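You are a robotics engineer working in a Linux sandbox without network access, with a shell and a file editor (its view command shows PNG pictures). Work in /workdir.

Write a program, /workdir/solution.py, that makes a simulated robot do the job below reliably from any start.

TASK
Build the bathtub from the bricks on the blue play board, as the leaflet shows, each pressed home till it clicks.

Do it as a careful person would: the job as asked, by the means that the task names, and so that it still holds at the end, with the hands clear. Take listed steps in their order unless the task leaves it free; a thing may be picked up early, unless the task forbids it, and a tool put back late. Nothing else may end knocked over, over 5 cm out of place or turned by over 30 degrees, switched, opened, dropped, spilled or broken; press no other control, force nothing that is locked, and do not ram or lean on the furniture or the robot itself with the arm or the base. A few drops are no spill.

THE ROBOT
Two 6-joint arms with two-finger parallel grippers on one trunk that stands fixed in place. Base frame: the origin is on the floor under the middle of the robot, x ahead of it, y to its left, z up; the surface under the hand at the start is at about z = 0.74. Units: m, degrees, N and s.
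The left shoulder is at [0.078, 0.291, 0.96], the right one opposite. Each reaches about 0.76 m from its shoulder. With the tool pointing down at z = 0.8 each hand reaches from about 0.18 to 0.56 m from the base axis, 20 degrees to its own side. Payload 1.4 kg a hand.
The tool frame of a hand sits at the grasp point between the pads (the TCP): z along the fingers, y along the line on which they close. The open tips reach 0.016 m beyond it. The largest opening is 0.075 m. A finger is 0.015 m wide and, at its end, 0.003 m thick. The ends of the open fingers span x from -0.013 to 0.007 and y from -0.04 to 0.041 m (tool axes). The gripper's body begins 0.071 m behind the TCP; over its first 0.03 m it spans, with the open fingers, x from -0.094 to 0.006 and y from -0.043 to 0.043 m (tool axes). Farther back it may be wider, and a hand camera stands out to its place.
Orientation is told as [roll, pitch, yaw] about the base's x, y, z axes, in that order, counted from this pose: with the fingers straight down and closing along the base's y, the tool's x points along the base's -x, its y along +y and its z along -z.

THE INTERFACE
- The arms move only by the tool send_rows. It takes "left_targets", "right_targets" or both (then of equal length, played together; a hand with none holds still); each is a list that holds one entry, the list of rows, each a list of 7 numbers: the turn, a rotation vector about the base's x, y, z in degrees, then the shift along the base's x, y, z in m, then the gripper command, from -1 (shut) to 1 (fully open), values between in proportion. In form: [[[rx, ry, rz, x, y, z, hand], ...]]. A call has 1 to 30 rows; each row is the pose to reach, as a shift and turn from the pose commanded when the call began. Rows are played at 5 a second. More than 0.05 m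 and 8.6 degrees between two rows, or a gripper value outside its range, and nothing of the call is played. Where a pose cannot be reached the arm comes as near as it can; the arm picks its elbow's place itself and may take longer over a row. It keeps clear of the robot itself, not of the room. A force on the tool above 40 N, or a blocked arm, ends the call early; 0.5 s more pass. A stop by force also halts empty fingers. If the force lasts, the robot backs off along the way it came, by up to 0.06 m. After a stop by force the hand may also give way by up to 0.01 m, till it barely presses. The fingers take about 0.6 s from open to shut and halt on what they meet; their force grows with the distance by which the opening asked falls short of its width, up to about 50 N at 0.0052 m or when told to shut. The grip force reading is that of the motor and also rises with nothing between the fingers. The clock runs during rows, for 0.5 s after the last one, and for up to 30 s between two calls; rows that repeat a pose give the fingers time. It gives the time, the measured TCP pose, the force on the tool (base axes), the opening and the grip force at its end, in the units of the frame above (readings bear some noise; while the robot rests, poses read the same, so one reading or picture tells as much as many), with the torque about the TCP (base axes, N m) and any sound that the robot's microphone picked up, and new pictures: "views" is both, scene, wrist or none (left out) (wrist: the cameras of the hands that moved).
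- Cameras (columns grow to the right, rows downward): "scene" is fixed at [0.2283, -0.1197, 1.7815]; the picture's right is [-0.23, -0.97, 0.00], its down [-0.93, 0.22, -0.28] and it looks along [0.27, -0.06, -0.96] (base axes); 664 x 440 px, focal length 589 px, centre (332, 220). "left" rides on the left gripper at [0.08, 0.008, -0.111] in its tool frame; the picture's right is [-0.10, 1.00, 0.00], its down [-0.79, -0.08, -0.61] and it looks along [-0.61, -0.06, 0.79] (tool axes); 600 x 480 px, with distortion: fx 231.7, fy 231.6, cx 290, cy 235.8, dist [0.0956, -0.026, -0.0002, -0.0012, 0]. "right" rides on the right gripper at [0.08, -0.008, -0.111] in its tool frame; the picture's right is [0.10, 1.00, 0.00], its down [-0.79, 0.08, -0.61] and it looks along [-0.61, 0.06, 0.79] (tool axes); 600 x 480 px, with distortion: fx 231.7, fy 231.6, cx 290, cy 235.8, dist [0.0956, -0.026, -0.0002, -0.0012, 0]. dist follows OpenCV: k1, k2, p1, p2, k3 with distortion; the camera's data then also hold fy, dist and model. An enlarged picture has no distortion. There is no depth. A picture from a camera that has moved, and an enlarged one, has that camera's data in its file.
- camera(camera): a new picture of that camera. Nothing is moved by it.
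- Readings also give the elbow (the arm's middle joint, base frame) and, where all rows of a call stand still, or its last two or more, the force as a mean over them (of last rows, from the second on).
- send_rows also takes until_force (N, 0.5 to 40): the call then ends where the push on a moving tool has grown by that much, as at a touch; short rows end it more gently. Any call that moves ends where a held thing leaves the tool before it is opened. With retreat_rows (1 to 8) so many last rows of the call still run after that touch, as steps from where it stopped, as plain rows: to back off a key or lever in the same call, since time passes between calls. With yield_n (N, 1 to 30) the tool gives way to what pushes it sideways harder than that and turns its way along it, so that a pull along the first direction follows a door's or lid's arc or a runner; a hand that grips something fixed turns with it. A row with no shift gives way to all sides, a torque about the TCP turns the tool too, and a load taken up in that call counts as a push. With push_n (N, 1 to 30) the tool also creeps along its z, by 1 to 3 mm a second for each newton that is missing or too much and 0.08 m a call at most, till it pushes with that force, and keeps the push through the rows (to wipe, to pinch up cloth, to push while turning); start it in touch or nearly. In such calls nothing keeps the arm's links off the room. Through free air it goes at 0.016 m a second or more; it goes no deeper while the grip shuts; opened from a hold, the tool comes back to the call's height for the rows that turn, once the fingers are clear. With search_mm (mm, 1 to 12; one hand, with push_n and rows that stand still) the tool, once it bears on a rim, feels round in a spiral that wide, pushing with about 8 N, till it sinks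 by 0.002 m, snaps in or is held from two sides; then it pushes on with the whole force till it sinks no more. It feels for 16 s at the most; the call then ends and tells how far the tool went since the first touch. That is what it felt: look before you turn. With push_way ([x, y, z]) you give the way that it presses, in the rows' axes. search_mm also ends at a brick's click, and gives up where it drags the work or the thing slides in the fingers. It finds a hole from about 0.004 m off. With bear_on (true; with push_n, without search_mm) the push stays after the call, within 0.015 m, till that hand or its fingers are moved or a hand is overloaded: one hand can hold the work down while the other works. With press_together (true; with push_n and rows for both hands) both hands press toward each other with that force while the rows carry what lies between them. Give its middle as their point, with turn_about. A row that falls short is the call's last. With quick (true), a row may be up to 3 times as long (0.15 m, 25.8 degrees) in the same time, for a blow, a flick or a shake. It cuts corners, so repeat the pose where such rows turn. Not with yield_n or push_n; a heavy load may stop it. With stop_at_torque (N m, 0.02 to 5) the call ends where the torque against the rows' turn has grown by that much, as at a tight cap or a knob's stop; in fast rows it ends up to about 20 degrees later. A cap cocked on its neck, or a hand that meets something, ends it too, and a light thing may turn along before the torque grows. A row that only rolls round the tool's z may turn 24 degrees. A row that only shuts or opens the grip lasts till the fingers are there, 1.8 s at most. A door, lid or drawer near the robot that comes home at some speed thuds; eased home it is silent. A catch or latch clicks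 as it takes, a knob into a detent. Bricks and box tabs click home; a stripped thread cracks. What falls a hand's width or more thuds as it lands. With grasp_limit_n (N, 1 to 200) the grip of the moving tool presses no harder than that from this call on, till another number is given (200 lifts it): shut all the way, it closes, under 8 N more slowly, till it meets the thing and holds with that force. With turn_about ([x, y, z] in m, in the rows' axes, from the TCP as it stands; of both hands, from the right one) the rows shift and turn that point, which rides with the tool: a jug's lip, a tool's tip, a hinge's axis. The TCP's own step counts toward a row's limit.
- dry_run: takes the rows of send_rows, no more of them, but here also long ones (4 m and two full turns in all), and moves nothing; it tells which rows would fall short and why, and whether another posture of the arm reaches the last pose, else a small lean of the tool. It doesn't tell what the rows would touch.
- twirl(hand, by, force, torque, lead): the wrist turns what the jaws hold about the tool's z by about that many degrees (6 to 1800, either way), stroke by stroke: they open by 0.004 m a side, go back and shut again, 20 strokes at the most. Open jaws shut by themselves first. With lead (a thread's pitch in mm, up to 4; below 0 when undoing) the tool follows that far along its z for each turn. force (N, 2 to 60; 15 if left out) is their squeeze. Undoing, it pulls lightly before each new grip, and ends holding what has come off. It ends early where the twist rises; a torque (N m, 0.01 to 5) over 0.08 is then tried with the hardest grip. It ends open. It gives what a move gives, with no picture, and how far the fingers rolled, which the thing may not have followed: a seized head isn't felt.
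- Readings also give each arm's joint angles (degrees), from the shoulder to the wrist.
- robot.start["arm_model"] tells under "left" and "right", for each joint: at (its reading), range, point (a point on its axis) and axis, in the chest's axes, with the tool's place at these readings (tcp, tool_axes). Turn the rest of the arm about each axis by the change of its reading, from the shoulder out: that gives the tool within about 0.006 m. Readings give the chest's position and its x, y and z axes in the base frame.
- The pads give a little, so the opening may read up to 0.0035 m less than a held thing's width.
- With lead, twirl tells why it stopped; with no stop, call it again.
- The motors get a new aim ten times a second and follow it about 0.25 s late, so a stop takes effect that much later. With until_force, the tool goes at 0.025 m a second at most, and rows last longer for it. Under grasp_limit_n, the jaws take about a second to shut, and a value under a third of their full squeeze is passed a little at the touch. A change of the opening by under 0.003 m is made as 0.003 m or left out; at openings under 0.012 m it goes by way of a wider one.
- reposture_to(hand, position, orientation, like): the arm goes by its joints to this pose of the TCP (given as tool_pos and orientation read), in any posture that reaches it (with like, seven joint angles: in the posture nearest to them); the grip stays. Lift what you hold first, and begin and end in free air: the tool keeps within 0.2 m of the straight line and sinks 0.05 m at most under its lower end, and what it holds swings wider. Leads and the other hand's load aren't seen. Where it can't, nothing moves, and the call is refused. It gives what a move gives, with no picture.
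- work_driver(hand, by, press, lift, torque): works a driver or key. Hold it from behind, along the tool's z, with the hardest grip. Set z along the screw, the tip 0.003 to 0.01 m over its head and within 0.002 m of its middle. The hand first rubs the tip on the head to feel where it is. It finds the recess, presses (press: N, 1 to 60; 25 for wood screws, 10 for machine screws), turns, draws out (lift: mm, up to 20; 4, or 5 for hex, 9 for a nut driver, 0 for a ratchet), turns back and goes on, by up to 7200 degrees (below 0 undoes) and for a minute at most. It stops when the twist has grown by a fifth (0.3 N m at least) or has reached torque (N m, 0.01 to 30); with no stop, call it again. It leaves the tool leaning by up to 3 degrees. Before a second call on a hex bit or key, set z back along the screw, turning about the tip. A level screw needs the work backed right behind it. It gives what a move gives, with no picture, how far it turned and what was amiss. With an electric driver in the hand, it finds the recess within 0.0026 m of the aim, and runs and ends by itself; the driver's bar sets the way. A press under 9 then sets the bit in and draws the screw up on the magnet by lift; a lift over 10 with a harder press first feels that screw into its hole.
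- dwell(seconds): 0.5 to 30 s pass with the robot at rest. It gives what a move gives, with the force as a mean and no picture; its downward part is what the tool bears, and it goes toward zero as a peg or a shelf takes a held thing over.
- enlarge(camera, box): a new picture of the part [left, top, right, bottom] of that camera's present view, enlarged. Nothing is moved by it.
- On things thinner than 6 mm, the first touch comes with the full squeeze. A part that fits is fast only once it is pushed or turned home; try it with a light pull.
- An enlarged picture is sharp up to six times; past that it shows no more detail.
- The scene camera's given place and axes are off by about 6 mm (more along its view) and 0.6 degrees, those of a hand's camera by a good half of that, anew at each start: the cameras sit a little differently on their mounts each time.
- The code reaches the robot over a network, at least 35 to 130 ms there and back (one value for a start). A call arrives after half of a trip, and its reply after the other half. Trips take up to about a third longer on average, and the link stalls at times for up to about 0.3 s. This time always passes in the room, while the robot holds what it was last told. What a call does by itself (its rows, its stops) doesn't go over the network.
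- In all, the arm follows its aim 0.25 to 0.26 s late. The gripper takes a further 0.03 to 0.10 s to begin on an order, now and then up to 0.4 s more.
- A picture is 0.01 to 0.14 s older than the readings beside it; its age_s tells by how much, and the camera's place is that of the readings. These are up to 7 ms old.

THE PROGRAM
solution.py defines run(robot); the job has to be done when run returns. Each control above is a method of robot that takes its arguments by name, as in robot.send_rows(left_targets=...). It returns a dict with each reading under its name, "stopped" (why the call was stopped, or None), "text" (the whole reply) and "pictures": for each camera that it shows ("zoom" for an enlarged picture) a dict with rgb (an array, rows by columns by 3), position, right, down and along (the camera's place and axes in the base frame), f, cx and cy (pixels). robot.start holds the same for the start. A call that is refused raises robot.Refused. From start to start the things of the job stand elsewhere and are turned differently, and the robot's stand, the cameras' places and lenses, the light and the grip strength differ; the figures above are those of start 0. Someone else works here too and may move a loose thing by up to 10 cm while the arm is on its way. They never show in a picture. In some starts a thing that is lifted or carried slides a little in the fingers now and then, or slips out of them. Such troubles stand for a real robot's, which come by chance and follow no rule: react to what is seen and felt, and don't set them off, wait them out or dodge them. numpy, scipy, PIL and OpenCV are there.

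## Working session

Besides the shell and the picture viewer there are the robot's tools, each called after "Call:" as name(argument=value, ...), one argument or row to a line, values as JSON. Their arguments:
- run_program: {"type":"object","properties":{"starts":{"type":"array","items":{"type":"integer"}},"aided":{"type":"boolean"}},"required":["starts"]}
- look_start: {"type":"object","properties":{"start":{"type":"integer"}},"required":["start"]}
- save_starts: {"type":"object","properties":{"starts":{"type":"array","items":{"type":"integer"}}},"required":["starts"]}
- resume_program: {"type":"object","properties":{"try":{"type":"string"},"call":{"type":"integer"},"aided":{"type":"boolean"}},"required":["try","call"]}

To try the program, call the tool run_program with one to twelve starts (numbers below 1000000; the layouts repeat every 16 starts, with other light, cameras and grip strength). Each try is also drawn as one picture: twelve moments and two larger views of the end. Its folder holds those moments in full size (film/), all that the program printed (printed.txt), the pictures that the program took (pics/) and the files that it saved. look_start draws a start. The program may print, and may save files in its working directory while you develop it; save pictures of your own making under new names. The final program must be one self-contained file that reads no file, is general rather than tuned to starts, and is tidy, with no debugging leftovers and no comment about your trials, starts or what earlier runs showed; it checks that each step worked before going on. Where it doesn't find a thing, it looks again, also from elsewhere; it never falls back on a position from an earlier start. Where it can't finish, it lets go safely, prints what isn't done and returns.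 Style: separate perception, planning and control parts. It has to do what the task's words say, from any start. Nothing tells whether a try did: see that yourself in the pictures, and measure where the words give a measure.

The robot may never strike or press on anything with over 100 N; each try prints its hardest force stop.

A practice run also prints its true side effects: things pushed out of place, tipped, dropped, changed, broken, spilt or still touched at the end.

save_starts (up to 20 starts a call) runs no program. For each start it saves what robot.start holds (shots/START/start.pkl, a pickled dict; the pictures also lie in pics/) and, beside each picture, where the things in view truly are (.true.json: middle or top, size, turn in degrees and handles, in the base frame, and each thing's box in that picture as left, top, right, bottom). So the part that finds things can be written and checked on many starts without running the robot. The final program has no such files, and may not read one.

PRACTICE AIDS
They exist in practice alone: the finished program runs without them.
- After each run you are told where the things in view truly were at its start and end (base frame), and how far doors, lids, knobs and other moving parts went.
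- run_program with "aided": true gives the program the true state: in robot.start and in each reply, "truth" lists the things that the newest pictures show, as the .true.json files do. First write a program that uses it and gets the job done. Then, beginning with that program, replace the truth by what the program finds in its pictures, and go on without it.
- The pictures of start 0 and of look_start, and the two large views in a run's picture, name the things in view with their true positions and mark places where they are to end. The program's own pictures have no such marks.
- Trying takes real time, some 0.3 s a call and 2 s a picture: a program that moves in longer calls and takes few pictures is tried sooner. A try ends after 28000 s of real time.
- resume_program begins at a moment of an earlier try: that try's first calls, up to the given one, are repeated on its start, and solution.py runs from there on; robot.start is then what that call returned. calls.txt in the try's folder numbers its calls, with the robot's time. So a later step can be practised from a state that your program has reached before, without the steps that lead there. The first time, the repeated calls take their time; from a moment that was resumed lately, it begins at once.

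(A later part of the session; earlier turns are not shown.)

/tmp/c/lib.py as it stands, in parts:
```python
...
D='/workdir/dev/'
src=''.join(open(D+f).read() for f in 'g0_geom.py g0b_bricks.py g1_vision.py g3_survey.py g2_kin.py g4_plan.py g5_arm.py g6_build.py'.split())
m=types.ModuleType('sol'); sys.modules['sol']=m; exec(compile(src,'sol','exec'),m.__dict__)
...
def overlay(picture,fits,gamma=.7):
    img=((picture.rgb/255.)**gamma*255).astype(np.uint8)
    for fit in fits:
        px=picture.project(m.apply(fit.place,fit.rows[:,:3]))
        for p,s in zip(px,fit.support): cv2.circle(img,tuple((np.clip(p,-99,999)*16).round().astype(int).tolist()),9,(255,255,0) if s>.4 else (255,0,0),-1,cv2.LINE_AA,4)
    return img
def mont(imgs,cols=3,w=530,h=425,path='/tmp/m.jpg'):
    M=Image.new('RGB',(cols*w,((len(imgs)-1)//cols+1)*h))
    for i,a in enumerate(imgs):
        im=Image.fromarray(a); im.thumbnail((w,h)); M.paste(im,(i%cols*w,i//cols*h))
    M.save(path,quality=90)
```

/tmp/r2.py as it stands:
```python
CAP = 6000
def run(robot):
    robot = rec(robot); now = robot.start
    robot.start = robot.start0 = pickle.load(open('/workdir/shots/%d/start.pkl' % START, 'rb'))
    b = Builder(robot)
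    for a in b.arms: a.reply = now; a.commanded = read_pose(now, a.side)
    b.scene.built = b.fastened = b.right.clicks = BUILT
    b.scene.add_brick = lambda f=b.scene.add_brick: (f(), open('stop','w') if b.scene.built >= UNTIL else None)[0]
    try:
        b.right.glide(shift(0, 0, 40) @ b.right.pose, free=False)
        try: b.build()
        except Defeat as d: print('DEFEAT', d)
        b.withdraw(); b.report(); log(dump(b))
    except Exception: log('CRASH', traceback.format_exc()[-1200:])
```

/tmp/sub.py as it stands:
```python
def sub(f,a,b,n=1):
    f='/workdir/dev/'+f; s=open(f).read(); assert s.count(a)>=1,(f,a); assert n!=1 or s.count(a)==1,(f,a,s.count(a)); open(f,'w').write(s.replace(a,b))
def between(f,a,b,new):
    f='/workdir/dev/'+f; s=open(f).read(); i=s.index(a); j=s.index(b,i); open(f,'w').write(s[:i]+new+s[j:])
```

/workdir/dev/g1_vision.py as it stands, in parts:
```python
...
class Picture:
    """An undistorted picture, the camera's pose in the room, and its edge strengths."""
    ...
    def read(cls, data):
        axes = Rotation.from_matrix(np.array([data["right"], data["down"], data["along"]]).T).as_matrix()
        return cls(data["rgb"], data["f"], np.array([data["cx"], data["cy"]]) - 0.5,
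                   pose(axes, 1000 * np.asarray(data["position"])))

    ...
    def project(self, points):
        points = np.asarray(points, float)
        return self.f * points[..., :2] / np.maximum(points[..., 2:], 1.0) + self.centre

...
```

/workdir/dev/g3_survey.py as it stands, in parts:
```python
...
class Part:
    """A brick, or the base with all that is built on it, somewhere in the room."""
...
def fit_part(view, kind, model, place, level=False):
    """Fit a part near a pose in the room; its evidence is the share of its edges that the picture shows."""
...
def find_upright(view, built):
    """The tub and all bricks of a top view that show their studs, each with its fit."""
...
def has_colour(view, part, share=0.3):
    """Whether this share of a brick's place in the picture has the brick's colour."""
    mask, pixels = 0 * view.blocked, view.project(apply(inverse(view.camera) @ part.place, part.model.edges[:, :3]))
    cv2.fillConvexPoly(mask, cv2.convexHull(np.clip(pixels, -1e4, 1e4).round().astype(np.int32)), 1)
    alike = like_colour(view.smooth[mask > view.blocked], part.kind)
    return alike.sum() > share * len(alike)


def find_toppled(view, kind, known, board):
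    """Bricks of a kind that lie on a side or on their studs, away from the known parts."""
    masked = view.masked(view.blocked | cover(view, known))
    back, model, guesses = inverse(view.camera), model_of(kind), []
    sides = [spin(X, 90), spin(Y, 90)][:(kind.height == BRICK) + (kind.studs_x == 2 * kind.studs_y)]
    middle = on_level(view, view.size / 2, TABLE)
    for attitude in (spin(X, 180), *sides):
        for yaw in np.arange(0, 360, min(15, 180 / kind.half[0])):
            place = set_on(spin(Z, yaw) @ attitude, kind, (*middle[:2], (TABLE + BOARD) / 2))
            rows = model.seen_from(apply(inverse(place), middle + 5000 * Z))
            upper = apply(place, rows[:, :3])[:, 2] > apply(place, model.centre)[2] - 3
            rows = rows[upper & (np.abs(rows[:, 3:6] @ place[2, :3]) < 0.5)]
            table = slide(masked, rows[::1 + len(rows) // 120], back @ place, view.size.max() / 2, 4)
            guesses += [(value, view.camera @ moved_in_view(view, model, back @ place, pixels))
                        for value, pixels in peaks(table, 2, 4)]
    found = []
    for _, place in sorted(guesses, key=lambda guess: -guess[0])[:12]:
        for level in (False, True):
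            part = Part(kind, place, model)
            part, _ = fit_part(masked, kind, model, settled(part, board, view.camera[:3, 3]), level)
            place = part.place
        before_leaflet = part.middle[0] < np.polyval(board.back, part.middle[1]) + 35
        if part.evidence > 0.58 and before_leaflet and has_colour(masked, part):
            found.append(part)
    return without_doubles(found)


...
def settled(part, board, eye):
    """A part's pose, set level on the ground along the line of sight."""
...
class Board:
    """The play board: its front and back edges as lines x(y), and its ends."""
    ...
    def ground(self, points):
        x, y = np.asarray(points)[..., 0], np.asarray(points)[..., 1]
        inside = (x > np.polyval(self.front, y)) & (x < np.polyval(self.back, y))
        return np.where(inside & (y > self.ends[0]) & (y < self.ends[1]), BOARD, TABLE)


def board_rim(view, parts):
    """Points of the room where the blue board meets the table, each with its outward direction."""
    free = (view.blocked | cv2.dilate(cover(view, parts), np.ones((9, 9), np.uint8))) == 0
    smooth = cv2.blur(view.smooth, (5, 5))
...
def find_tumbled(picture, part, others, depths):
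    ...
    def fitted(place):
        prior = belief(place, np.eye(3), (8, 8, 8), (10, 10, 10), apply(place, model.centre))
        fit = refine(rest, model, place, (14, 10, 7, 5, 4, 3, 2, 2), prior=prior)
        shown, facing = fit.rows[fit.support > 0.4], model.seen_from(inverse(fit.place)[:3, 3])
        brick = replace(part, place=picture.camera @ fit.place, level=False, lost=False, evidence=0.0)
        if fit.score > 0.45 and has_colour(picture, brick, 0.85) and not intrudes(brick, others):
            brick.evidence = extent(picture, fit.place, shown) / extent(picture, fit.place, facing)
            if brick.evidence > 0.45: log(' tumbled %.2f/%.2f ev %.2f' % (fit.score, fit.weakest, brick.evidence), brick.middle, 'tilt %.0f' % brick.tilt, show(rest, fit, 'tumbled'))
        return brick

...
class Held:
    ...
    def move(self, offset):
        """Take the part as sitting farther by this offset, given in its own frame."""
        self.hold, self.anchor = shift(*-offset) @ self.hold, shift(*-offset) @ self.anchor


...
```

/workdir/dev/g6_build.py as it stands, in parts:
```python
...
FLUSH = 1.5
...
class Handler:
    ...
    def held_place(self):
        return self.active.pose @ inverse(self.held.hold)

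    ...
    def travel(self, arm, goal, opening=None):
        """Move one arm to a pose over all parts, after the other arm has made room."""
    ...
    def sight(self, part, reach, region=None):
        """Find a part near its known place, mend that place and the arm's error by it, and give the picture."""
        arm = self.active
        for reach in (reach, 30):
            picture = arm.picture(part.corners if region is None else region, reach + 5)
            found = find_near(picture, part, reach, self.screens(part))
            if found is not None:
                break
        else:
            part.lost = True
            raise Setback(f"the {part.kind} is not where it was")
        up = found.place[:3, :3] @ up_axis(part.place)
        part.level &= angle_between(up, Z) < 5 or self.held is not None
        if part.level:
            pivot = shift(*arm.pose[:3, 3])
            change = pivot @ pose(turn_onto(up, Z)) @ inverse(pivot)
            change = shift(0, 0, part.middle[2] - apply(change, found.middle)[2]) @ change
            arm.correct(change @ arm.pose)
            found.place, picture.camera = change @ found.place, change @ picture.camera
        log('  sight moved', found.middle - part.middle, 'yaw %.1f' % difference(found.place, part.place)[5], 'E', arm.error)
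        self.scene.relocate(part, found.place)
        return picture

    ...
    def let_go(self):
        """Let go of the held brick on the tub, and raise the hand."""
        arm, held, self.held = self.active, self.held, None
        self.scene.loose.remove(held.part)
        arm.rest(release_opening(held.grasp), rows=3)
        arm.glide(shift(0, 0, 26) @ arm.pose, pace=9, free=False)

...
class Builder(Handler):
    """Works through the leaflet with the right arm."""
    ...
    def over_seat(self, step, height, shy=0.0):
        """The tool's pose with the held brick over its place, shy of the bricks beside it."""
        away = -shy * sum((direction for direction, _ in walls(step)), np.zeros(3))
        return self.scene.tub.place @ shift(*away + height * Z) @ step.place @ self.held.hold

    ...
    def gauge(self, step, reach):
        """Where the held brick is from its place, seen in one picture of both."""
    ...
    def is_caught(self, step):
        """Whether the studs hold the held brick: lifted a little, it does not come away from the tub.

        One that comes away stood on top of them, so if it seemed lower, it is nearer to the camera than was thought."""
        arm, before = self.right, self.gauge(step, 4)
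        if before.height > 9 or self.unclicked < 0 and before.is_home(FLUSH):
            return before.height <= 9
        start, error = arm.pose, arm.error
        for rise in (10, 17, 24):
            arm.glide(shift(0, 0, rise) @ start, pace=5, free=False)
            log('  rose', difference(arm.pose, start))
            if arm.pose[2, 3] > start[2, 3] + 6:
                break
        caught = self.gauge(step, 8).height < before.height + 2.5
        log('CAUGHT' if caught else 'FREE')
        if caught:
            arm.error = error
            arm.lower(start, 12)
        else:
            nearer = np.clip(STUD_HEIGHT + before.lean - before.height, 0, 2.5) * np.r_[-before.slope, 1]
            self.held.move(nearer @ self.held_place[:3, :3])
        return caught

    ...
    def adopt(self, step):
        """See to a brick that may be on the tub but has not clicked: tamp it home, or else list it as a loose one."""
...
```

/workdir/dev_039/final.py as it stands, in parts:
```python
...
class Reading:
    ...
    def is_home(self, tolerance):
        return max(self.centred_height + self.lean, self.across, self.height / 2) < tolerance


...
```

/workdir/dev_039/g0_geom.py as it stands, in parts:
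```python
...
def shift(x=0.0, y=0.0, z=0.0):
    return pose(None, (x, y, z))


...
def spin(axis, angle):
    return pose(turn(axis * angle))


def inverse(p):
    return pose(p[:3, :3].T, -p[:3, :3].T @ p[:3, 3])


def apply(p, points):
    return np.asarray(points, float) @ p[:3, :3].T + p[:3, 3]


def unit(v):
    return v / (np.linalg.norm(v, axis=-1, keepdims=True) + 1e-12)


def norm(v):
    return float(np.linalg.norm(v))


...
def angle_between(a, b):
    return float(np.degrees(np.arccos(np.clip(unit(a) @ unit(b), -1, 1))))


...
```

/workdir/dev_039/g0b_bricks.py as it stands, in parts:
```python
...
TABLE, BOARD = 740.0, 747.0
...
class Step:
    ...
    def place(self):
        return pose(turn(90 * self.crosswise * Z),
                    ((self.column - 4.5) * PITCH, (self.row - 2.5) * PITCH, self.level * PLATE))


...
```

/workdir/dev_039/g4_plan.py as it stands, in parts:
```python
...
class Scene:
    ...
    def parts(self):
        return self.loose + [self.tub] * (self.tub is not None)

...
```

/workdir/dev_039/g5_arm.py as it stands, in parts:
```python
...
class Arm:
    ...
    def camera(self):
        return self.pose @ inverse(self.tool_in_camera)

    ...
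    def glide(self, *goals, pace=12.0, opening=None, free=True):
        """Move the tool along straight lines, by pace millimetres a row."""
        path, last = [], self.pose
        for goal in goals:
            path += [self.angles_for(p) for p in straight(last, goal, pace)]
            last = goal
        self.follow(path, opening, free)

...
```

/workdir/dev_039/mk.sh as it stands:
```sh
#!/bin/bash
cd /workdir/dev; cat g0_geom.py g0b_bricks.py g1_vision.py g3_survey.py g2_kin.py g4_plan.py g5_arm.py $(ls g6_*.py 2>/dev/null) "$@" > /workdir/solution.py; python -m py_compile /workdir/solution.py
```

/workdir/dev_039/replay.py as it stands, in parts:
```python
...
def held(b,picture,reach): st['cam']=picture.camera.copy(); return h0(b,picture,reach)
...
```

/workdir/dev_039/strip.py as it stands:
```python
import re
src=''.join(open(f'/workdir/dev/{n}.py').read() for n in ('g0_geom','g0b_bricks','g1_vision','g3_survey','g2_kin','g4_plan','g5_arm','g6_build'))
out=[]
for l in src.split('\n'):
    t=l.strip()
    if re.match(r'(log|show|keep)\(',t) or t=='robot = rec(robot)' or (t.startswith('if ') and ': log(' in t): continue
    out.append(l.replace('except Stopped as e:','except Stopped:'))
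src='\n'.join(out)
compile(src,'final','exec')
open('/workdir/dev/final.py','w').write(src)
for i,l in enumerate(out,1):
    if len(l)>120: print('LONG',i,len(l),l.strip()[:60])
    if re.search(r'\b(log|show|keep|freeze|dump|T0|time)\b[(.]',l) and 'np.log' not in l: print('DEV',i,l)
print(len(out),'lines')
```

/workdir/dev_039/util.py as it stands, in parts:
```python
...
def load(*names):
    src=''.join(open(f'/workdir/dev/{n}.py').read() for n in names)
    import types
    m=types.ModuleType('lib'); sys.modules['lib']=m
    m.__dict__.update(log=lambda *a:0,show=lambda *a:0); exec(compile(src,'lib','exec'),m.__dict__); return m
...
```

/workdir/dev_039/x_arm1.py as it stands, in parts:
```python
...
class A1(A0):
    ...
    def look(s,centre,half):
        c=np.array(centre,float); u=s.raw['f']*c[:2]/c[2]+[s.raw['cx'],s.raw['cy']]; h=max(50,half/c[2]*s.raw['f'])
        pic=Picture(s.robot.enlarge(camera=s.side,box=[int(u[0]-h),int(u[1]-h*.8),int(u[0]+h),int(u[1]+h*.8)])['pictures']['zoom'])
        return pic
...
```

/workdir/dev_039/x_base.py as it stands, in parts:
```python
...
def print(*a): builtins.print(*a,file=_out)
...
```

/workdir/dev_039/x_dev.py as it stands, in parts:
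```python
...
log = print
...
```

View /tmp/m.jpg

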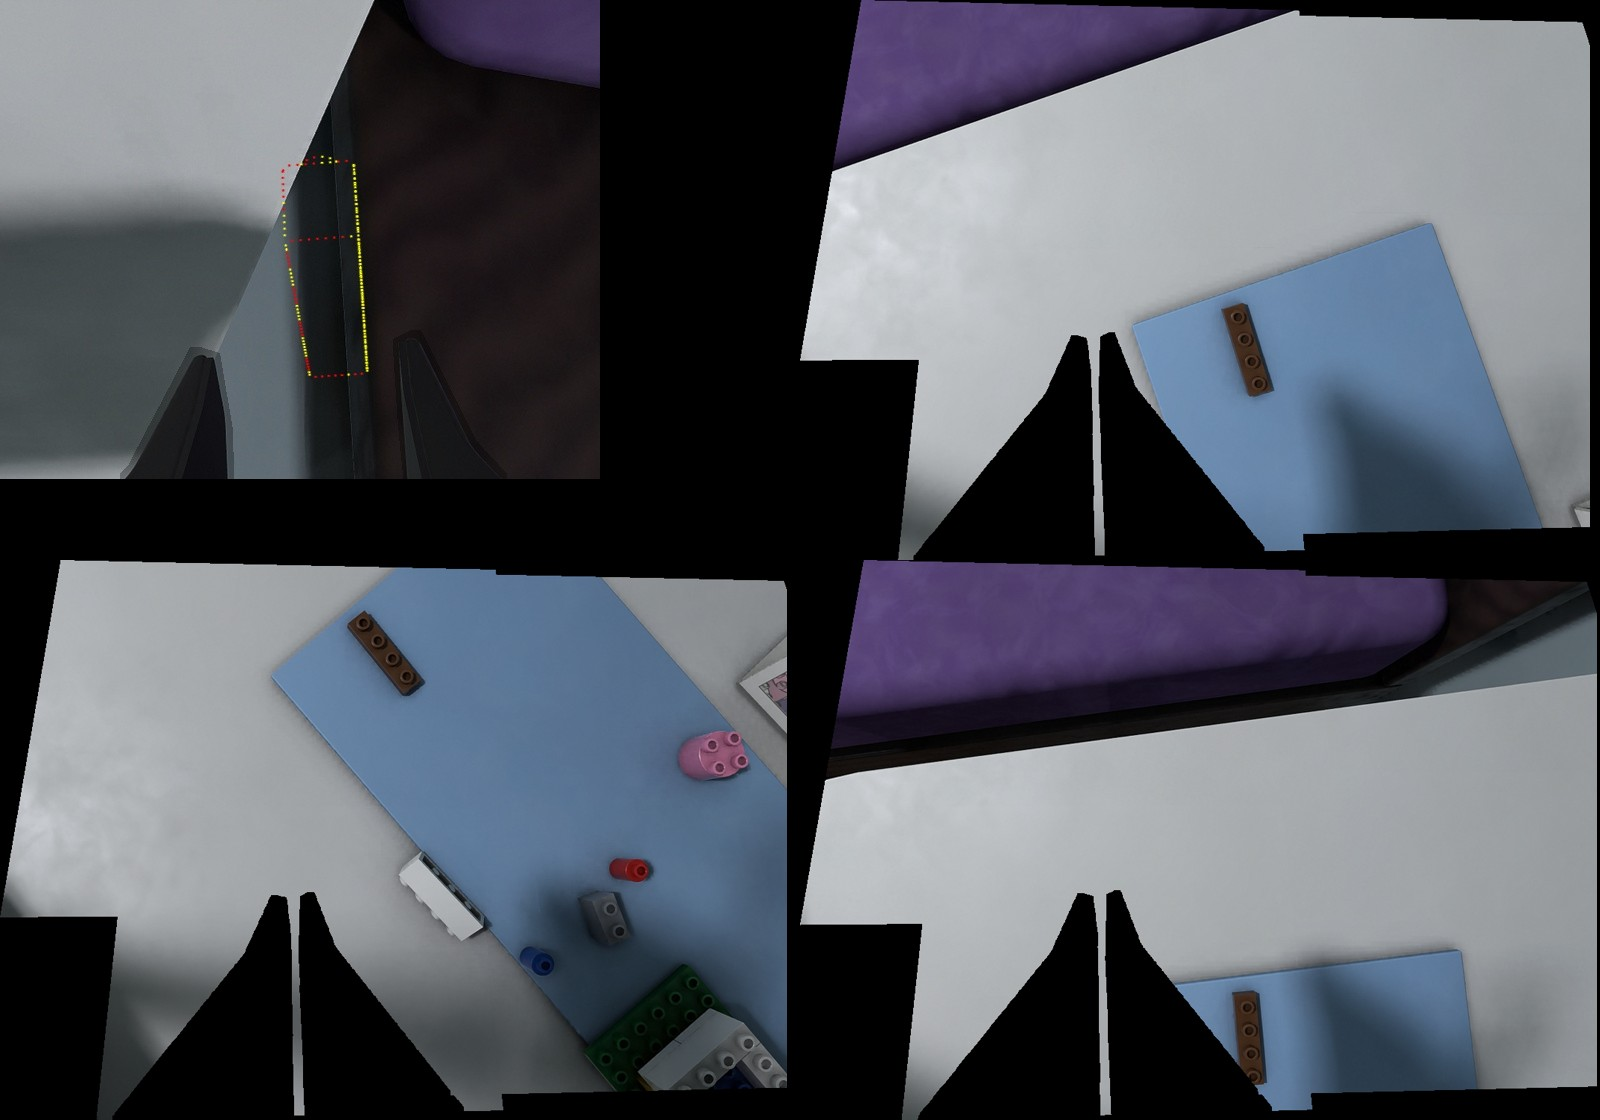

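```bash
cd /workdir/dev; python - <<'EOF'
exec(open('/tmp/sub.py').read())
sub('g3_survey.py','''        before_leaflet = part.middle[0] < np.polyval(board.back, part.middle[1]) + 35
        if part.evidence > 0.58 and before_leaflet and has_colour(masked, part):
            found.append(part)
''','''        if part.evidence > 0.35 and abs(part.middle[0] - np.polyval(board.front, part.middle[1])) < 25:
            middle = shift(*part.middle)
            for lean in (-12, -25):
                leaning, _ = fit_part(masked, kind, model, middle @ spin(Y, lean) @ inverse(middle) @ place)
                part = leaning if leaning.evidence > max(part.evidence + 0.08, 0.7) else part
        if part.evidence > 0.58 and board.is_near(part.middle) and has_colour(masked, part):
            found.append(part)
''')
sub('g3_survey.py','''        return np.where(inside & (y > self.ends[0]) & (y < self.ends[1]), BOARD, TABLE)
''','''        return np.where(inside & (y > self.ends[0]) & (y < self.ends[1]), BOARD, TABLE)

    def is_near(self, point):
        """Whether a point lies on or around the board, short of the leaflet that stands behind it."""
        return point[0] < np.polyval(self.back, point[1]) + 35 and self.ends[0] - 120 < point[1] < self.ends[1] + 120
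''')
sub('g6_build.py','''        part.level &= angle_between(up, Z) < 5 or self.held is not None
''','''        part.level &= angle_between(up, Z) < 5 and abs(found.middle[2] - part.middle[2]) < 25 or self.held is not None
''')
EOF
cat > /tmp/c/f.py <<'EOF'
from lib import *
R='/workdir/runs/041_start106/'
d=pickle.load(open(R+'s0048.pkl','rb')); board=m.Board(**d['board']); print(board)
m.log=lambda *a:None
for n in (2,3,9,10,11,14,15,16):
    v=pickle.load(open(R+'v%03d.pkl'%n,'rb')); view=m.Picture(v['rgb'],v['f'],v['centre'],v['camera']); view.blocked=v['blocked']
    known=[p for p in m.find_upright(view,9) if p.evidence>0.66 or p.kind==m.BASE]
    t=time.time(); r=m.find_toppled(view,m.END,known,board)
    print(n,'%.1fs'%(time.time()-t),[(p.middle.round(),round(p.tilt),round(p.evidence,2),p.level) for p in r])
EOF
cd /tmp/c; python f.py
```

```text
Board(front=array([  0.01, 443.38]), back=array([  0.01, 668.78]), ends=(np.float64(-613.5353816490683), np.float64(198.23820488859917)))
2 0.9s [(array([509., 154., 761.]), 180, np.float32(0.62), True)]
3 0.9s []
9 0.9s []
10 1.1s [(array([429.,  16., 779.]), 172, np.float32(0.73), False)]
11 1.1s [(array([426.,  -9., 779.]), 171, np.float32(0.8), False)]
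14 0.9s [(array([430.,   3., 746.]), 82, np.float32(0.75), False)]
15 1.0s [(array([432.,   7., 745.]), 111, np.float32(0.81), False)]
16 0.9s []
```

```bash
cat > /tmp/c/f.py <<'EOF'
from lib import *
R='/workdir/runs/041_start106/'
d=pickle.load(open(R+'s0048.pkl','rb')); board=m.Board(**d['board'])
m.log=lambda *a:None
fp=m.fit_part; imgs=[]
for n in (2,3,10,11,14,15):
    v=pickle.load(open(R+'v%03d.pkl'%n,'rb')); view=m.Picture(v['rgb'],v['f'],v['centre'],v['camera']); view.blocked=v['blocked']
    m.fit_part=fp
    up=m.find_upright(view,9); known=[p for p in up if p.evidence>0.66 or p.kind==m.BASE]
    print(n,[(p.kind.colour,p.middle.round(),round(float(p.evidence),2)) for p in up if p.kind==m.END], 'z',[round(p.place[2,3]) for p in known])
    L=[]
    def f(*a,**k):
        r=fp(*a,**k); L.append(r); return r
    m.fit_part=f
    r=m.find_toppled(view,m.END,known,board)
    L=[(p,f) for p,f in L if m.norm(p.middle[:2]-[434,2])<40]; L.sort(key=lambda e:-e[0].evidence)
    for p,f in L[:4]: print('    ',p.middle.round(),round(p.tilt),round(float(p.evidence),2),p.level)
    c=view.project(m.apply(m.inverse(view.camera),[434,2,750])).astype(int)
    img=overlay(view,[L[0][1]] if L else [],1); img=np.pad(img,((200,200),(200,200),(0,0)))[c[1]+80:c[1]+320,c[0]+60:c[0]+340]; imgs.append(cv2.resize(img,None,fx=1.8,fy=1.8) if img.size else np.zeros((9,9,3),np.uint8))
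mont(imgs)
EOF
cd /tmp/c; python f.py
```

```text
2 [('white', array([ 487., -175.,  782.]), 0.62)] z [743, 745, 746, 744]
     [430.   2. 747.] 83 0.77 False
     [427.   9. 782.] 175 0.71 False
     [427.   9. 782.] 175 0.71 False
     [430.   5. 761.] 172 0.64 False
3 [] z [747, 746, 747, 747, 746]
10 [] z [747, 747, 745, 756, 764]
     [429.   7. 779.] 173 0.73 False
     [429.  16. 779.] 172 0.73 False
     [429.  16. 779.] 172 0.73 False
     [429.  16. 779.] 172 0.72 False
11 [] z [747, 747, 747, 747, 747]
     [426.  -9. 779.] 171 0.8 False
     [426.  -9. 779.] 171 0.8 False
     [426.  -9. 779.] 171 0.79 False
     [428.  15. 735.] 85 0.78 False
14 [] z [747, 745]
     [430.   4. 747.] 82 0.76 False
     [430.   4. 747.] 82 0.75 False
     [430.   3. 746.] 82 0.75 False
     [430.   3. 746.] 82 0.75 False
15 [] z [745, 748, 747]
     [433.   7. 745.] 111 0.82 False
     [432.   7. 745.] 111 0.82 False
     [432.   7. 745.] 111 0.81 False
     [433.   5. 741.] 72 0.75 False
```

View /tmp/m.jpg

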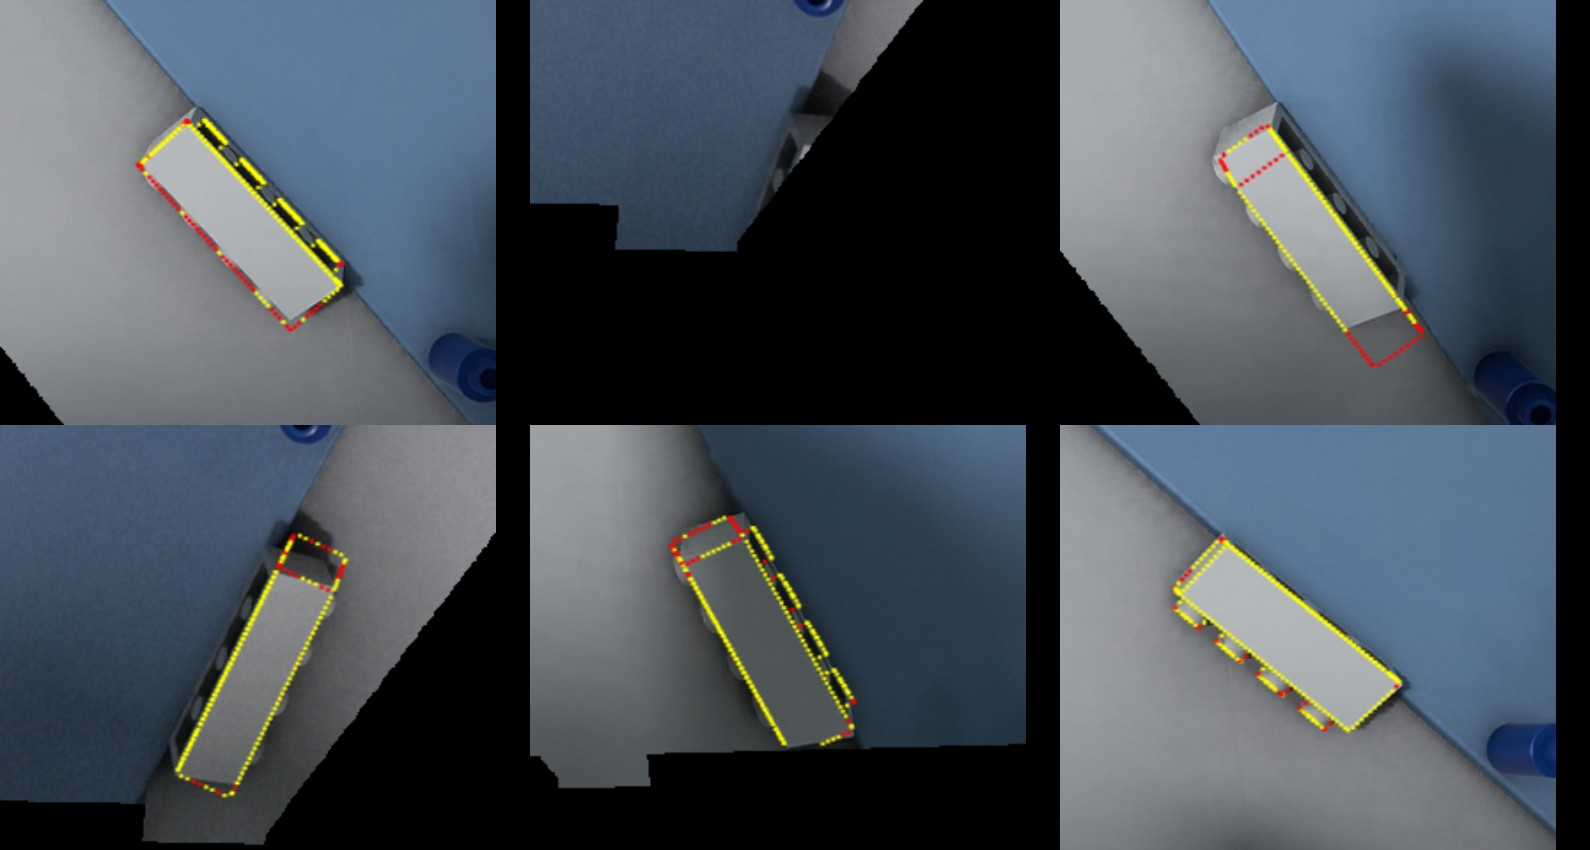

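```bash
cd /workdir/dev; python - <<'EOF'
exec(open('/tmp/sub.py').read())
between('g3_survey.py','''    found = []
    for _, place in sorted(guesses, key=lambda guess: -guess[0])[:12]:''','''        if part.evidence > 0.58 and board.is_near''','''    found, eye = [], view.camera[:3, 3]
    for _, place in sorted(guesses, key=lambda guess: -guess[0])[:12]:
        leaning, _ = fit_part(masked, kind, model, settled(Part(kind, place, model), board, eye))
        part, _ = fit_part(masked, kind, model, settled(leaning, board, eye), level=True)
        if abs(part.middle[0] - np.polyval(board.front, part.middle[1])) < 25:
            part.evidence = max(part.evidence, leaning.evidence - 0.1)
''')
sub('g3_survey.py','''    """Bricks of a kind that lie on a side or on their studs, away from the known parts."""''','''    """Bricks of a kind that lie on a side or on their studs, away from the known parts.

    They are given as lying level; whether one leans on the board's front edge takes a closer look."""''')
EOF
cat > /tmp/c/f.py <<'EOF'
from lib import *
R='/workdir/runs/041_start106/'
d=pickle.load(open(R+'s0048.pkl','rb')); board=m.Board(**d['board'])
m.log=lambda *a:None
for n in (1,2,3,4,5,6,10,11,12,14,15,16,17):
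    v=pickle.load(open(R+'v%03d.pkl'%n,'rb')); view=m.Picture(v['rgb'],v['f'],v['centre'],v['camera']); view.blocked=v['blocked']
    known=list(m.find_upright(view,9))
    for kind in (m.END,m.SIDE,m.PIPE,m.WATER,m.COLD):
        r=m.find_toppled(view,kind,known,board)
        if r: print(n,kind,[(p.middle.round(),round(p.tilt),round(float(p.evidence),2)) for p in r])
EOF
cd /tmp/c; time python f.py
```

```text
1 grey 1x2 brick [(array([451., 185., 761.]), 180, 0.62)]
2 white 1x4 brick [(array([433.,   4., 748.]), 90, 0.7)]
2 white 1x6 brick [(array([430., -13., 748.]), 90, 0.81)]
2 grey 1x2 brick [(array([430., -11., 754.]), 180, 0.61), (array([428.,  20., 754.]), 180, 0.59)]
10 white 1x4 brick [(array([429.,   3., 754.]), 180, 0.6)]
10 grey 1x2 brick [(array([430., -10., 754.]), 180, 0.63)]
11 white 1x4 brick [(array([427.,   8., 748.]), 90, 0.68)]
11 grey 1x2 brick [(array([426.,  -4., 754.]), 180, 0.65)]
14 white 1x4 brick [(array([428.,   3., 748.]), 90, 0.66)]
14 grey 1x2 brick [(array([429.,  -7., 748.]), 90, 0.63)]
15 white 1x4 brick [(array([432.,   9., 748.]), 90, 0.72)]
15 grey 1x2 brick [(array([429.,  25., 748.]), 90, 0.62)]
real	1m29.183s
user	1m28.729s
sys	0m0.604s
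```

```bash
cd /workdir/dev; cat > /tmp/p.py <<'EOF'
START, BUILT, UNTIL = 106, 9, 99
_seat, _caught, _set, _approach = Builder.seat, Builder.is_caught, Builder.set_brick, Builder.approach
DONE = set()
def seat(s, step):
    r = _seat(s, step); n = s.scene.built
    if r and n in (9, 11, 14) and n not in DONE:
        DONE.add(n); log('TEST B'); s.right.clicks -= 1; s.owed = 1; return False
    return r
def caught(s, step):
    r = _caught(s, step); s.right.clicks += s.__dict__.pop('owed', 0); return r
def approach(s, step):
    n = s.scene.built
    if n in (10, 12, 16, 17) and n not in DONE and (n != 17 or 'C' in DONE):
        DONE.add(n); log('TEST A')
        s.held.move(3.3 * unit(s.held_place[:3, 3] - s.right.camera[:3, 3]) @ s.held_place[:3, :3])
    _approach(s, step)
def set_brick(s, step):
    if s.scene.built == 17 and 'C' not in DONE:
        log('TEST C')
        s.travel(s.right, s.over_seat(step, 20, 2)); s.gauge(step, 20); s.approach(step)
        s.right.glide(shift(0, 2.5, 1) @ s.right.pose, free=False); DONE.add('C'); s.let_go(); return s.adopt(step)
    _set(s, step)
Builder.seat, Builder.is_caught, Builder.set_brick, Builder.approach = seat, caught, set_brick, approach
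EOF
sed -i "s/^            if brick.evidence > 0.45: log(/            if brick.evidence > 0.6: log(/" g3_survey.py
sed -i 's/^CAP = 6000/CAP = 4200/' /tmp/r2.py; rm -f /tmp/stop; ./mk.sh x_dev.py /tmp/p.py /tmp/r2.py
```

```text
(no output)
```

Call:
resume_program(
  try="039_start106",
  call=436,
)

```text
start 106: the program ran to its end; ended at 1610 s after 849 calls; force stops 0; side effects: none; picture: runs/042_start106/film.png
truly, at the start (base frame, m): green base plate middle [0.508, -0.229, 0.753], turned 113.0 degrees; yellow two-by-four brick middle [0.637, 0.096, 0.759], turned -133.0 degrees; yellow two-by-four brick middle [0.469, 0.16, 0.759], turned -90.0 degrees; white two-by-eight building plate middle [0.444, -0.544, 0.753], turned -88.0 degrees; white two-by-eight building plate middle [0.526, 0.033, 0.753], turned 90.0 degrees; blue two-by-three building plate middle [0.605, -0.534, 0.753], turned 96.0 degrees; blue two-by-three building plate middle [0.62, -0.475, 0.753], turned 180.0 degrees; white one-by-six brick middle [0.444, -0.442, 0.759], turned -1.0 degrees; white one-by-six brick middle [0.575, 0.037, 0.759], turned -91.0 degrees; white one-by-four brick middle [0.526, -0.379, 0.759], turned 64.0 degrees; white one-by-four brick middle [0.425, -0.003, 0.748], turned -100.0 degrees; pink round brick middle [0.642, -0.05, 0.759], turned 65.0 degrees; brown one-by-four building plate middle [0.52, 0.157, 0.753], turned 87.0 degrees; purple one-by-two brick middle [0.614, -0.386, 0.759], turned 98.0 degrees; grey one-by-two brick middle [0.514, -0.595, 0.759], turned -175.0 degrees; red round brick middle [0.545, -0.07, 0.759], turned 179.0 degrees
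truly, at the end (base frame, m): green base plate middle [0.482, -0.229, 0.753], turned -92.0 degrees; yellow two-by-four brick middle [0.483, -0.197, 0.766], turned 178.0 degrees; yellow two-by-four brick middle [0.481, -0.261, 0.766], turned -2.0 degrees; white two-by-eight building plate middle [0.466, -0.229, 0.778], turned -92.0 degrees; white two-by-eight building plate middle [0.498, -0.23, 0.778], turned 88.0 degrees; blue two-by-three building plate middle [0.481, -0.253, 0.785], turned 88.0 degrees; blue two-by-three building plate middle [0.483, -0.205, 0.785], turned -92.0 degrees; white one-by-six brick middle [0.506, -0.23, 0.791], turned -92.0 degrees; white one-by-six brick middle [0.458, -0.228, 0.791], turned 88.0 degrees; white one-by-four brick middle [0.484, -0.173, 0.791], turned -2.0 degrees; white one-by-four brick middle [0.48, -0.285, 0.791], turned 178.0 degrees; pink round brick middle [0.483, -0.213, 0.798], turned 88.0 degrees; brown one-by-four building plate middle [0.481, -0.253, 0.804], turned 178.0 degrees; purple one-by-two brick middle [0.481, -0.253, 0.817], turned -2.0 degrees; grey one-by-two brick middle [0.48, -0.285, 0.83], turned 178.0 degrees; red round brick middle [0.456, -0.284, 0.81], turned 179.0 degrees
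```

```bash
cd /workdir/runs/042_start106; grep -E "TEST|CAUGHT|FREE|rose|ADOPT|TUMBLED|Looking|DONE|PICK|DOWN|ANEW|seated|HEARD|TAMP|CRASH|DEFEAT|bathtub|Not |^press|survey missing \['" out.txt | cut -c1-170
```

```text
survey missing ['white 1x4 brick']
survey missing ['white 1x4 brick']
survey missing ['white 1x4 brick']
survey missing ['white 1x4 brick']
survey missing ['white 1x4 brick']
survey missing ['white 1x4 brick']
ADOPT white 1x4 brick
[12] seated 0.54 height 3.60 271
ADOPTED None
PICK white 1x4 brick left at [429.72   3.78 747.71] tilt 90  tool z [ 0. -0. -1.] t 643.0
TUMBLED (array([434.1 ,  -0.6 , 757.93]), 119.37423662989836, 0.9859154929577465)
PICK white 1x4 brick right at [434.1   -0.6  757.93] tilt 119  tool z [ 0.49 -0.01 -0.87] t 691.2
DOWN white 1x4 brick [-0.39  1.3   0.36  0.17  0.28  0.03] t 727.8
PICK white 1x4 brick right at [ 382.72 -112.77  747.7 ] tilt 90  tool z [ 0.5   0.29 -0.82] t 730.8
DOWN white 1x4 brick [-0.21  0.15 -2.5   0.05  0.08  0.01] t 754.6
PICK white 1x4 brick right at [ 331.86 -416.87  749.6 ] tilt 0  tool z [-0. -0. -1.] t 757.5
  HEARD click None
press 29 right [-0.87  0.13  0.1 ] dq [ 0.6  0.6 -0.1  0.   1.   0.3] click
TEST B
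  rose [-2.58  0.18  4.04  0.07  0.6   0.  ]
  rose [-2.69 -1.71 11.36 -0.33  0.69 -0.1 ]
CAUGHT
ADOPT white 1x4 brick
[89] seated 0.88 height 0.47 166
DONE 10 unclicked 0 t 793.8 call 152 rt 733
PICK pink 2x2 round brick right at [638.62 -35.17 756.6 ] tilt 0  tool z [ 0.64  0.09 -0.77] t 793.8
DOWN pink 2x2 round brick [ 7.47  5.04 -2.04  0.86 -2.1   0.04] t 817.6
PICK pink 2x2 round brick right at [ 390.9  -133.08  749.6 ] tilt 0  tool z [-0. -0. -1.] t 820.6
TEST A
  HEARD click None
press 29 right [-0.15  0.93 -0.02] dq [ 0.1  1.6 -1.9  1.6 -0.1 -0.1] click
DONE 11 unclicked 0 t 851.0 call 202 rt 952
PICK brown 1x4 plate left at [512.62 157.97 750.2 ] tilt 0  tool z [-0.  0. -1.] t 709.8
DOWN brown 1x4 plate [-0.47  0.5   3.67  0.22  0.27  0.12] t 874.0
PICK brown 1x4 plate right at [384.13 -38.29 743.2 ] tilt 0  tool z [ 0.  0. -1.] t 854.3
  HEARD click None
press 29 right [-0.13  0.04  0.04] dq [ 0.   0.4  0.1 -0.1  0.2  0. ] click
TEST B
  rose [-2.54  0.02  4.63  0.02  0.71 -0.  ]
  rose [-0.02 -1.91 11.16 -0.45  0.45 -0.1 ]
CAUGHT
ADOPT brown 1x4 plate
[141] seated 0.76 height 0.10 166
DONE 12 unclicked 0 t 916.5 call 253 rt 1223
PICK purple 1x2 brick right at [ 607.91 -382.47  756.6 ] tilt 0  tool z [ 0.34  0.06 -0.94] t 916.5
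DOWN purple 1x2 brick [ 0.27 -0.32 -1.92 -0.01  0.03 -0.06] t 939.6
PICK purple 1x2 brick right at [ 379.45 -312.51  749.6 ] tilt 0  tool z [-0.  0. -1.] t 942.5
TEST A
  HEARD click None
press 29 right [0.41 0.96 0.33] dq [-0.2  1.6 -2.   2.  -0.8 -0.8] click
DONE 13 unclicked 0 t 975.4 call 302 rt 1435
PICK grey 1x2 brick right at [505.56 -75.23 756.6 ] tilt 0  tool z [ 0.08 -0.03 -1.  ] t 975.4
DOWN grey 1x2 brick [-1.06 -1.02 -2.06 -0.22  0.27  0.05] t 997.1
PICK grey 1x2 brick right at [ 381.83 -140.9   749.6 ] tilt 0  tool z [-0. -0. -1.] t 999.9
press 29 right [-0.12  0.18  0.04] dq [ 0.  -0.2  0.3 -0.1  0.2  0. ] None
press 38 right [-0.1   0.33 -0.02] dq [ 0.   0.4 -0.6  0.6  0.1  0. ] None
  HEARD click None
press 29 right [-0.    0.27  0.12] dq [ 0.   0.4 -0.1  0.   0.  -0.2] click
DONE 14 unclicked 0 t 1034.9 call 353 rt 1655
PICK blue 1x1 round brick right at [456.66 -78.37 756.6 ] tilt 0  tool z [-0.  0. -1.] t 1034.9
  HEARD click None
press 29 right [ 0.07 -0.09 -0.  ] dq [ 0.  -0.2  0.9 -1.  -0.1 -0.1] click
TEST B
  HEARD pop None
  rose [-1.45 -0.05  5.38 -0.01  0.4   0.  ]
  rose [-1.55 -0.05 13.44 -0.02  0.7   0.  ]
Looking again, because the green 6x10 plate is not where it was.
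survey missing ['blue 1x1 round brick']
survey missing ['blue 1x1 round brick']
survey missing ['blue 1x1 round brick']
survey missing ['blue 1x1 round brick']
survey missing ['blue 1x1 round brick']
survey missing ['blue 1x1 round brick']
survey missing ['blue 1x1 round brick']
survey missing ['blue 1x1 round brick']
survey missing ['blue 1x1 round brick']
survey missing ['blue 1x1 round brick']
survey missing ['blue 1x1 round brick']
ADOPT blue 1x1 round brick
[231] seated 0.80 height 0.57 74
DONE 15 unclicked 2 t 1164.5 call 453 rt 2138
TAMP blue 1x1 round brick 14 unclicked 2 call 455
  HEARD click None
press 24 right [0 0 0] dq [ 0.   0.2 -0.4  0.4 -0.1  0. ] None
TAMP blue 1x1 round brick 14 unclicked 1 call 465
press 24 right [0 0 0] dq [-0.1 -0.4  0.7 -0.2  0.   0. ] None
TAMP grey 1x2 brick 13 unclicked 1 call 473
press 24 right [0 0 0] dq [ 0.  -0.2  0.1 -0.1  0.1  0. ] None
TAMP purple 1x2 brick 12 unclicked 1 call 481
press 24 right [0 0 0] dq [-0.2 -0.3  0.4 -0.3 -0.1  0. ] None
TAMP pink 2x2 round brick 10 unclicked 1 call 489
press 24 right [0 0 0] dq [ 0.1 -0.1  0.2 -0.1  0.1  0.1] None
TAMP white 1x4 brick 8 unclicked 1 call 497
press 24 right [0 0 0] dq [-0.1 -0.6  0.9 -0.8  0.   0. ] None
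TAMP blue 1x1 round brick 14 unclicked 1 call 510
press 36 right [0 0 0] dq [ 0.  -0.1  0.1  0.   0.   0.1] None
TAMP grey 1x2 brick 13 unclicked 1 call 518
press 36 right [0 0 0] dq [-0.2  0.1 -0.2  0.2  0.   0. ] None
TAMP purple 1x2 brick 12 unclicked 1 call 528
press 36 right [0 0 0] dq [ 0.3 -0.3  0.5 -0.5  0.   0. ] None
TAMP pink 2x2 round brick 10 unclicked 1 call 540
press 36 right [0 0 0] dq [ 0.  -0.6  0.9 -0.9  0.   0. ] None
TAMP white 1x4 brick 8 unclicked 1 call 550
press 36 right [0 0 0] dq [ 0.1 -0.5  0.8 -0.7  0.   0. ] None
PICK red 1x1 round brick right at [537.07 -57.47 756.6 ] tilt 0  tool z [ 0.26 -0.   -0.97] t 1277.3
DOWN red 1x1 round brick [ 4.34  1.42  0.18  0.36 -0.77 -0.05] t 1293.7
PICK red 1x1 round brick right at [ 387.66 -135.99  749.6 ] tilt 0  tool z [ 0.  0. -1.] t 1296.7
  HEARD click None
press 29 right [-0.14  0.67 -0.  ] dq [ 0.   0.6 -0.3  0.3  0.2  0.1] click
DONE 16 unclicked 1 t 1322.3 call 601 rt 2954
TAMP red 1x1 round brick 15 unclicked 1 call 604
press 24 right [0 0 0] dq [ 0.1 -0.3  0.2  0.3  0.   0. ] None
TAMP blue 1x1 round brick 14 unclicked 1 call 612
press 24 right [0 0 0] dq [-0.1 -0.4  0.7 -0.4  0.   0. ] None
TAMP grey 1x2 brick 13 unclicked 1 call 622
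press 24 right [0 0 0] dq [ 0.  -0.1  0.1  0.   0.1  0. ] None
TAMP purple 1x2 brick 12 unclicked 1 call 630
press 24 right [0 0 0] dq [0.  0.  0.1 0.1 0.  0. ] None
TAMP pink 2x2 round brick 10 unclicked 1 call 640
press 24 right [0 0 0] dq [ 0.1  0.1 -0.3  0.2 -0.1  0. ] None
TAMP red 1x1 round brick 15 unclicked 1 call 649
press 36 right [0 0 0] dq [-0.1  0.   0.   0.3 -0.1  0. ] None
TAMP blue 1x1 round brick 14 unclicked 1 call 659
press 36 right [0 0 0] dq [ 0.1 -0.1  0.2 -0.1  0.   0. ] None
TAMP grey 1x2 brick 13 unclicked 1 call 669
press 36 right [0 0 0] dq [ 0.3 -0.2  0.3  0.   0.1  0.1] None
TAMP purple 1x2 brick 12 unclicked 1 call 677
press 36 right [0 0 0] dq [-0.2  0.1 -0.3  0.2 -0.1  0. ] None
TAMP pink 2x2 round brick 10 unclicked 1 call 687
press 36 right [0 0 0] dq [ 0.  -0.5  0.8 -0.7  0.   0. ] None
PICK grey 1x2 brick right at [ 516.18 -586.84  756.6 ] tilt 0  tool z [ 0.26  0.03 -0.97] t 1428.0
DOWN grey 1x2 brick [-3.82  0.51 -3.56  0.23  0.54 -0.12] t 1448.7
PICK grey 1x2 brick right at [ 376.7  -412.49  749.6 ] tilt 0  tool z [ 0. -0. -1.] t 1451.5
TEST A
  HEARD click None
press 29 right [1.05 0.54 0.06] dq [-0.6  0.7 -0.5  0.5 -1.  -0.6] click
DONE 17 unclicked 1 t 1477.2 call 742 rt 3667
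TAMP grey 1x2 brick 16 unclicked 1 call 745
press 24 right [0 0 0] dq [ 0.  -0.4  0.5 -0.5  0.   0. ] None
TAMP red 1x1 round brick 15 unclicked 1 call 755
press 24 right [0 0 0] dq [ 0.  -0.2  0.2 -0.2  0.   0. ] None
TAMP blue 1x1 round brick 14 unclicked 1 call 766
press 24 right [0 0 0] dq [-0.1  0.7 -1.2  1.2  0.1  0.1] None
TAMP purple 1x2 brick 12 unclicked 1 call 785
press 24 right [0 0 0] dq [ 0.2 -0.1  0.   0.   0.   0. ] None
TAMP pink 2x2 round brick 10 unclicked 1 call 793
press 24 right [0 0 0] dq [ 0.   0.   0.2 -0.2  0.   0. ] None
TAMP grey 1x2 brick 16 unclicked 1 call 801
press 36 right [0 0 0] dq [ 0.1  0.2 -0.3  0.3  0.   0. ] None
TAMP red 1x1 round brick 15 unclicked 1 call 811
press 36 right [0 0 0] dq [ 0.  -0.2  0.2 -0.1  0.2  0. ] None
TAMP blue 1x1 round brick 14 unclicked 1 call 822
press 36 right [0 0 0] dq [ 0.1 -0.2  0.2 -0.2  0.   0. ] None
TAMP purple 1x2 brick 12 unclicked 1 call 833
press 36 right [0 0 0] dq [ 0.2 -0.4  0.5 -0.4  0.1  0.1] None
TAMP pink 2x2 round brick 10 unclicked 1 call 841
press 36 right [0 0 0] dq [ 0.1 -0.3  0.5 -0.4  0.   0. ] None
DEFEAT of the time cap
Not set: grey 2x2 brick (step 11)
Not heard to click home: 1 of the bricks on the tub.
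```

```bash
cd /workdir/dev; python - <<'EOF'
exec(open('/tmp/sub.py').read())
sub('g6_build.py','''        for rise in (10, 17, 24):''','''        for rise in range(11, 26, 3):''')
sub('g6_build.py','''start[2, 3] + 6:''','''start[2, 3] + 5.5:''')
sub('g6_build.py','''        if before.height > 9 or self.unclicked < 0 and before.is_home(FLUSH):
            return before.height <= 9
''','''        if before.height > 9:
            return False
        if self.unclicked < 0 and before.is_home(FLUSH):
            return True
''')
EOF
python strip.py && diff ../dev_039/final.py final.py | grep -v "^---" | cut -c1-130 | grep -vn "^[0-9]" | sed -n 1,400p | grep -c .; python -m pyflakes final.py 2>/dev/null; grep -n "def is_caught" -A26 final.py; grep -n "def lies_as_known" -A16 final.py; grep -n "def find_tumbled" -A24 final.py; grep -n "def adopt" -A22 final.py
```

```text
DEV 1125     """The ways in which a brick may be turned toward an eye over it, each with some of the edges that then show."""
2661 lines
172
2498:    def is_caught(self, step):
2499-        """Whether the studs hold the held brick: lifted a little, it does not come away from the tub.
2500-
2501-        One that comes away stood on top of them, so if it seemed lower, it is nearer to the camera than was thought."""
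2502-        arm, before = self.right, self.gauge(step, 4)
2503-        if before.height > 9:
2504-            return False
2505-        if self.unclicked < 0 and before.is_home(FLUSH):
2506-            return True
2507-        start, error = arm.pose, arm.error
2508-        for rise in range(11, 26, 3):
2509-            arm.glide(shift(0, 0, rise) @ start, pace=5, free=False)
2510-            if arm.pose[2, 3] > start[2, 3] + 5.5:
2511-                break
2512-        caught = self.gauge(step, 8).height < before.height + 2.5
2513-        if caught:
2514-            arm.error = error
2515-            arm.lower(start, 12)
2516-        else:
2517-            nearer = np.clip(STUD_HEIGHT + before.lean - before.height, 0, 2.5) * np.r_[-before.slope, 1]
2518-            self.held.move(nearer @ self.held_place[:3, :3])
2519-        return caught
2520-
2521-    def hover(self, step):
2522-        """Hold the shut fingers over a step's place. Give their pose on its brick, and a picture of the place."""
2523-        tub, tool = self.scene.tub, plan_tamping(self.right, self.scene, step)
2524-        if tool is None:
2276:    def lies_as_known(self, part):
2277-        """Sight a part that is to be gripped; False if it is found only in another place or attitude."""
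2278-        try:
2279-            self.sight(part, 24)
2280-            return True
2281-        except Setback:
2282-            picture = self.active.picture(part.corners, 35)
2283-            found = None if part.kind == BASE else find_tumbled(picture, part, self.screens(part), (-8, 8))
2284-            if found is None:
2285-                raise
2286-        loose = self.scene.loose
2287-        loose[loose.index(part)] = at_rest(found, self.scene.board, picture.camera[:3, 3])
2288-        return False
2289-
2290-    def sight_held(self, picture=None, spreads=CARRIED):
2291-        """Measure how the held part sits in the fingers; False if it is not seen there."""
2292-        arm, held, tub = self.active, self.held, self.scene.tub
1149:def find_tumbled(picture, part, others, depths):
1150-    """The brick anywhere in the picture, in whatever attitude it has come to rest, or None.
1151-
1152-    The depths tell how much farther from the camera than its known place it may be."""
1153-    model, rest, back = part.model, unexplained(picture, part.kind, others), inverse(picture.camera)
1154-
1155-    def fitted(place):
1156-        prior = belief(place, np.eye(3), (8, 8, 8), (10, 10, 10), apply(place, model.centre))
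1157-        fit = refine(rest, model, place, (14, 10, 7, 5, 4, 3, 2, 2), prior=prior)
1158-        shown, facing = fit.rows[fit.support > 0.4], model.seen_from(inverse(fit.place)[:3, 3])
1159-        brick = replace(part, place=picture.camera @ fit.place, level=False, lost=False, evidence=0.0)
1160-        if fit.score > 0.45 and has_colour(picture, brick, 0.85) and not intrudes(brick, others):
1161-            brick.evidence = extent(picture, fit.place, shown) / extent(picture, fit.place, facing)
1162-        return brick
1163-
1164-    distances = norm(part.middle - picture.camera[:3, 3]) + np.array(depths)
1165-    bricks = sorted(map(fitted, rough_places(rest, part.kind, distances)), key=lambda brick: -brick.evidence)[:4]
1166-    for brick, axis, angle in product(list(bricks), (X, Y, Z), (-50, -25, -12, 12, 25, 50)):
1167-        bricks.append(fitted(back @ brick.place @ shift(*model.centre) @ spin(axis, angle) @ shift(*-model.centre)))
1168-    best = max(bricks, key=lambda brick: brick.evidence)
1169-    return best if best.evidence > 0.64 else None
1170-
1171-
1172-@dataclass
1173-class Held:
2540:    def adopt(self, step):
2541-        """See to a brick that may be on the tub but has not clicked: tamp it home, or else list it as a loose one."""
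2542-        scene = self.scene
2543-        brick = Part(step.kind, scene.tub.place @ step.place, model_of(step.kind))
2544-        scene.loose.append(brick)
2545-        for force in (*TAMPING, None):
2546-            tool, picture = self.hover(step)
2547-            height = height_on_tub(picture, step, scene.tub)
2548-            if height is None or height < FLUSH or force is None:
2549-                break
2550-            self.tamp(step, tool, force)
2551-        scene.loose.remove(brick)
2552-        if height is not None and height < FLUSH:
2553-            return scene.add_brick()
2554-        brick.place, tub = scene.tub.place @ shift(0, 0, STUD_HEIGHT) @ step.place, [(scene.tub.model, scene.tub.place)]
2555-        found = find_near(picture, brick, 25, tub, least_edges=40)
2556-        if found is None or intrudes(found, tub):
2557-            found = find_tumbled(picture, brick, tub, (-8, 8, 24))
2558-        scene.loose += [found] * (found is not None)
2559-
2560-    def fasten(self):
2561-        """Tamp the bricks that were set last, till all are known to be home."""
2562-        scene = self.scene
```

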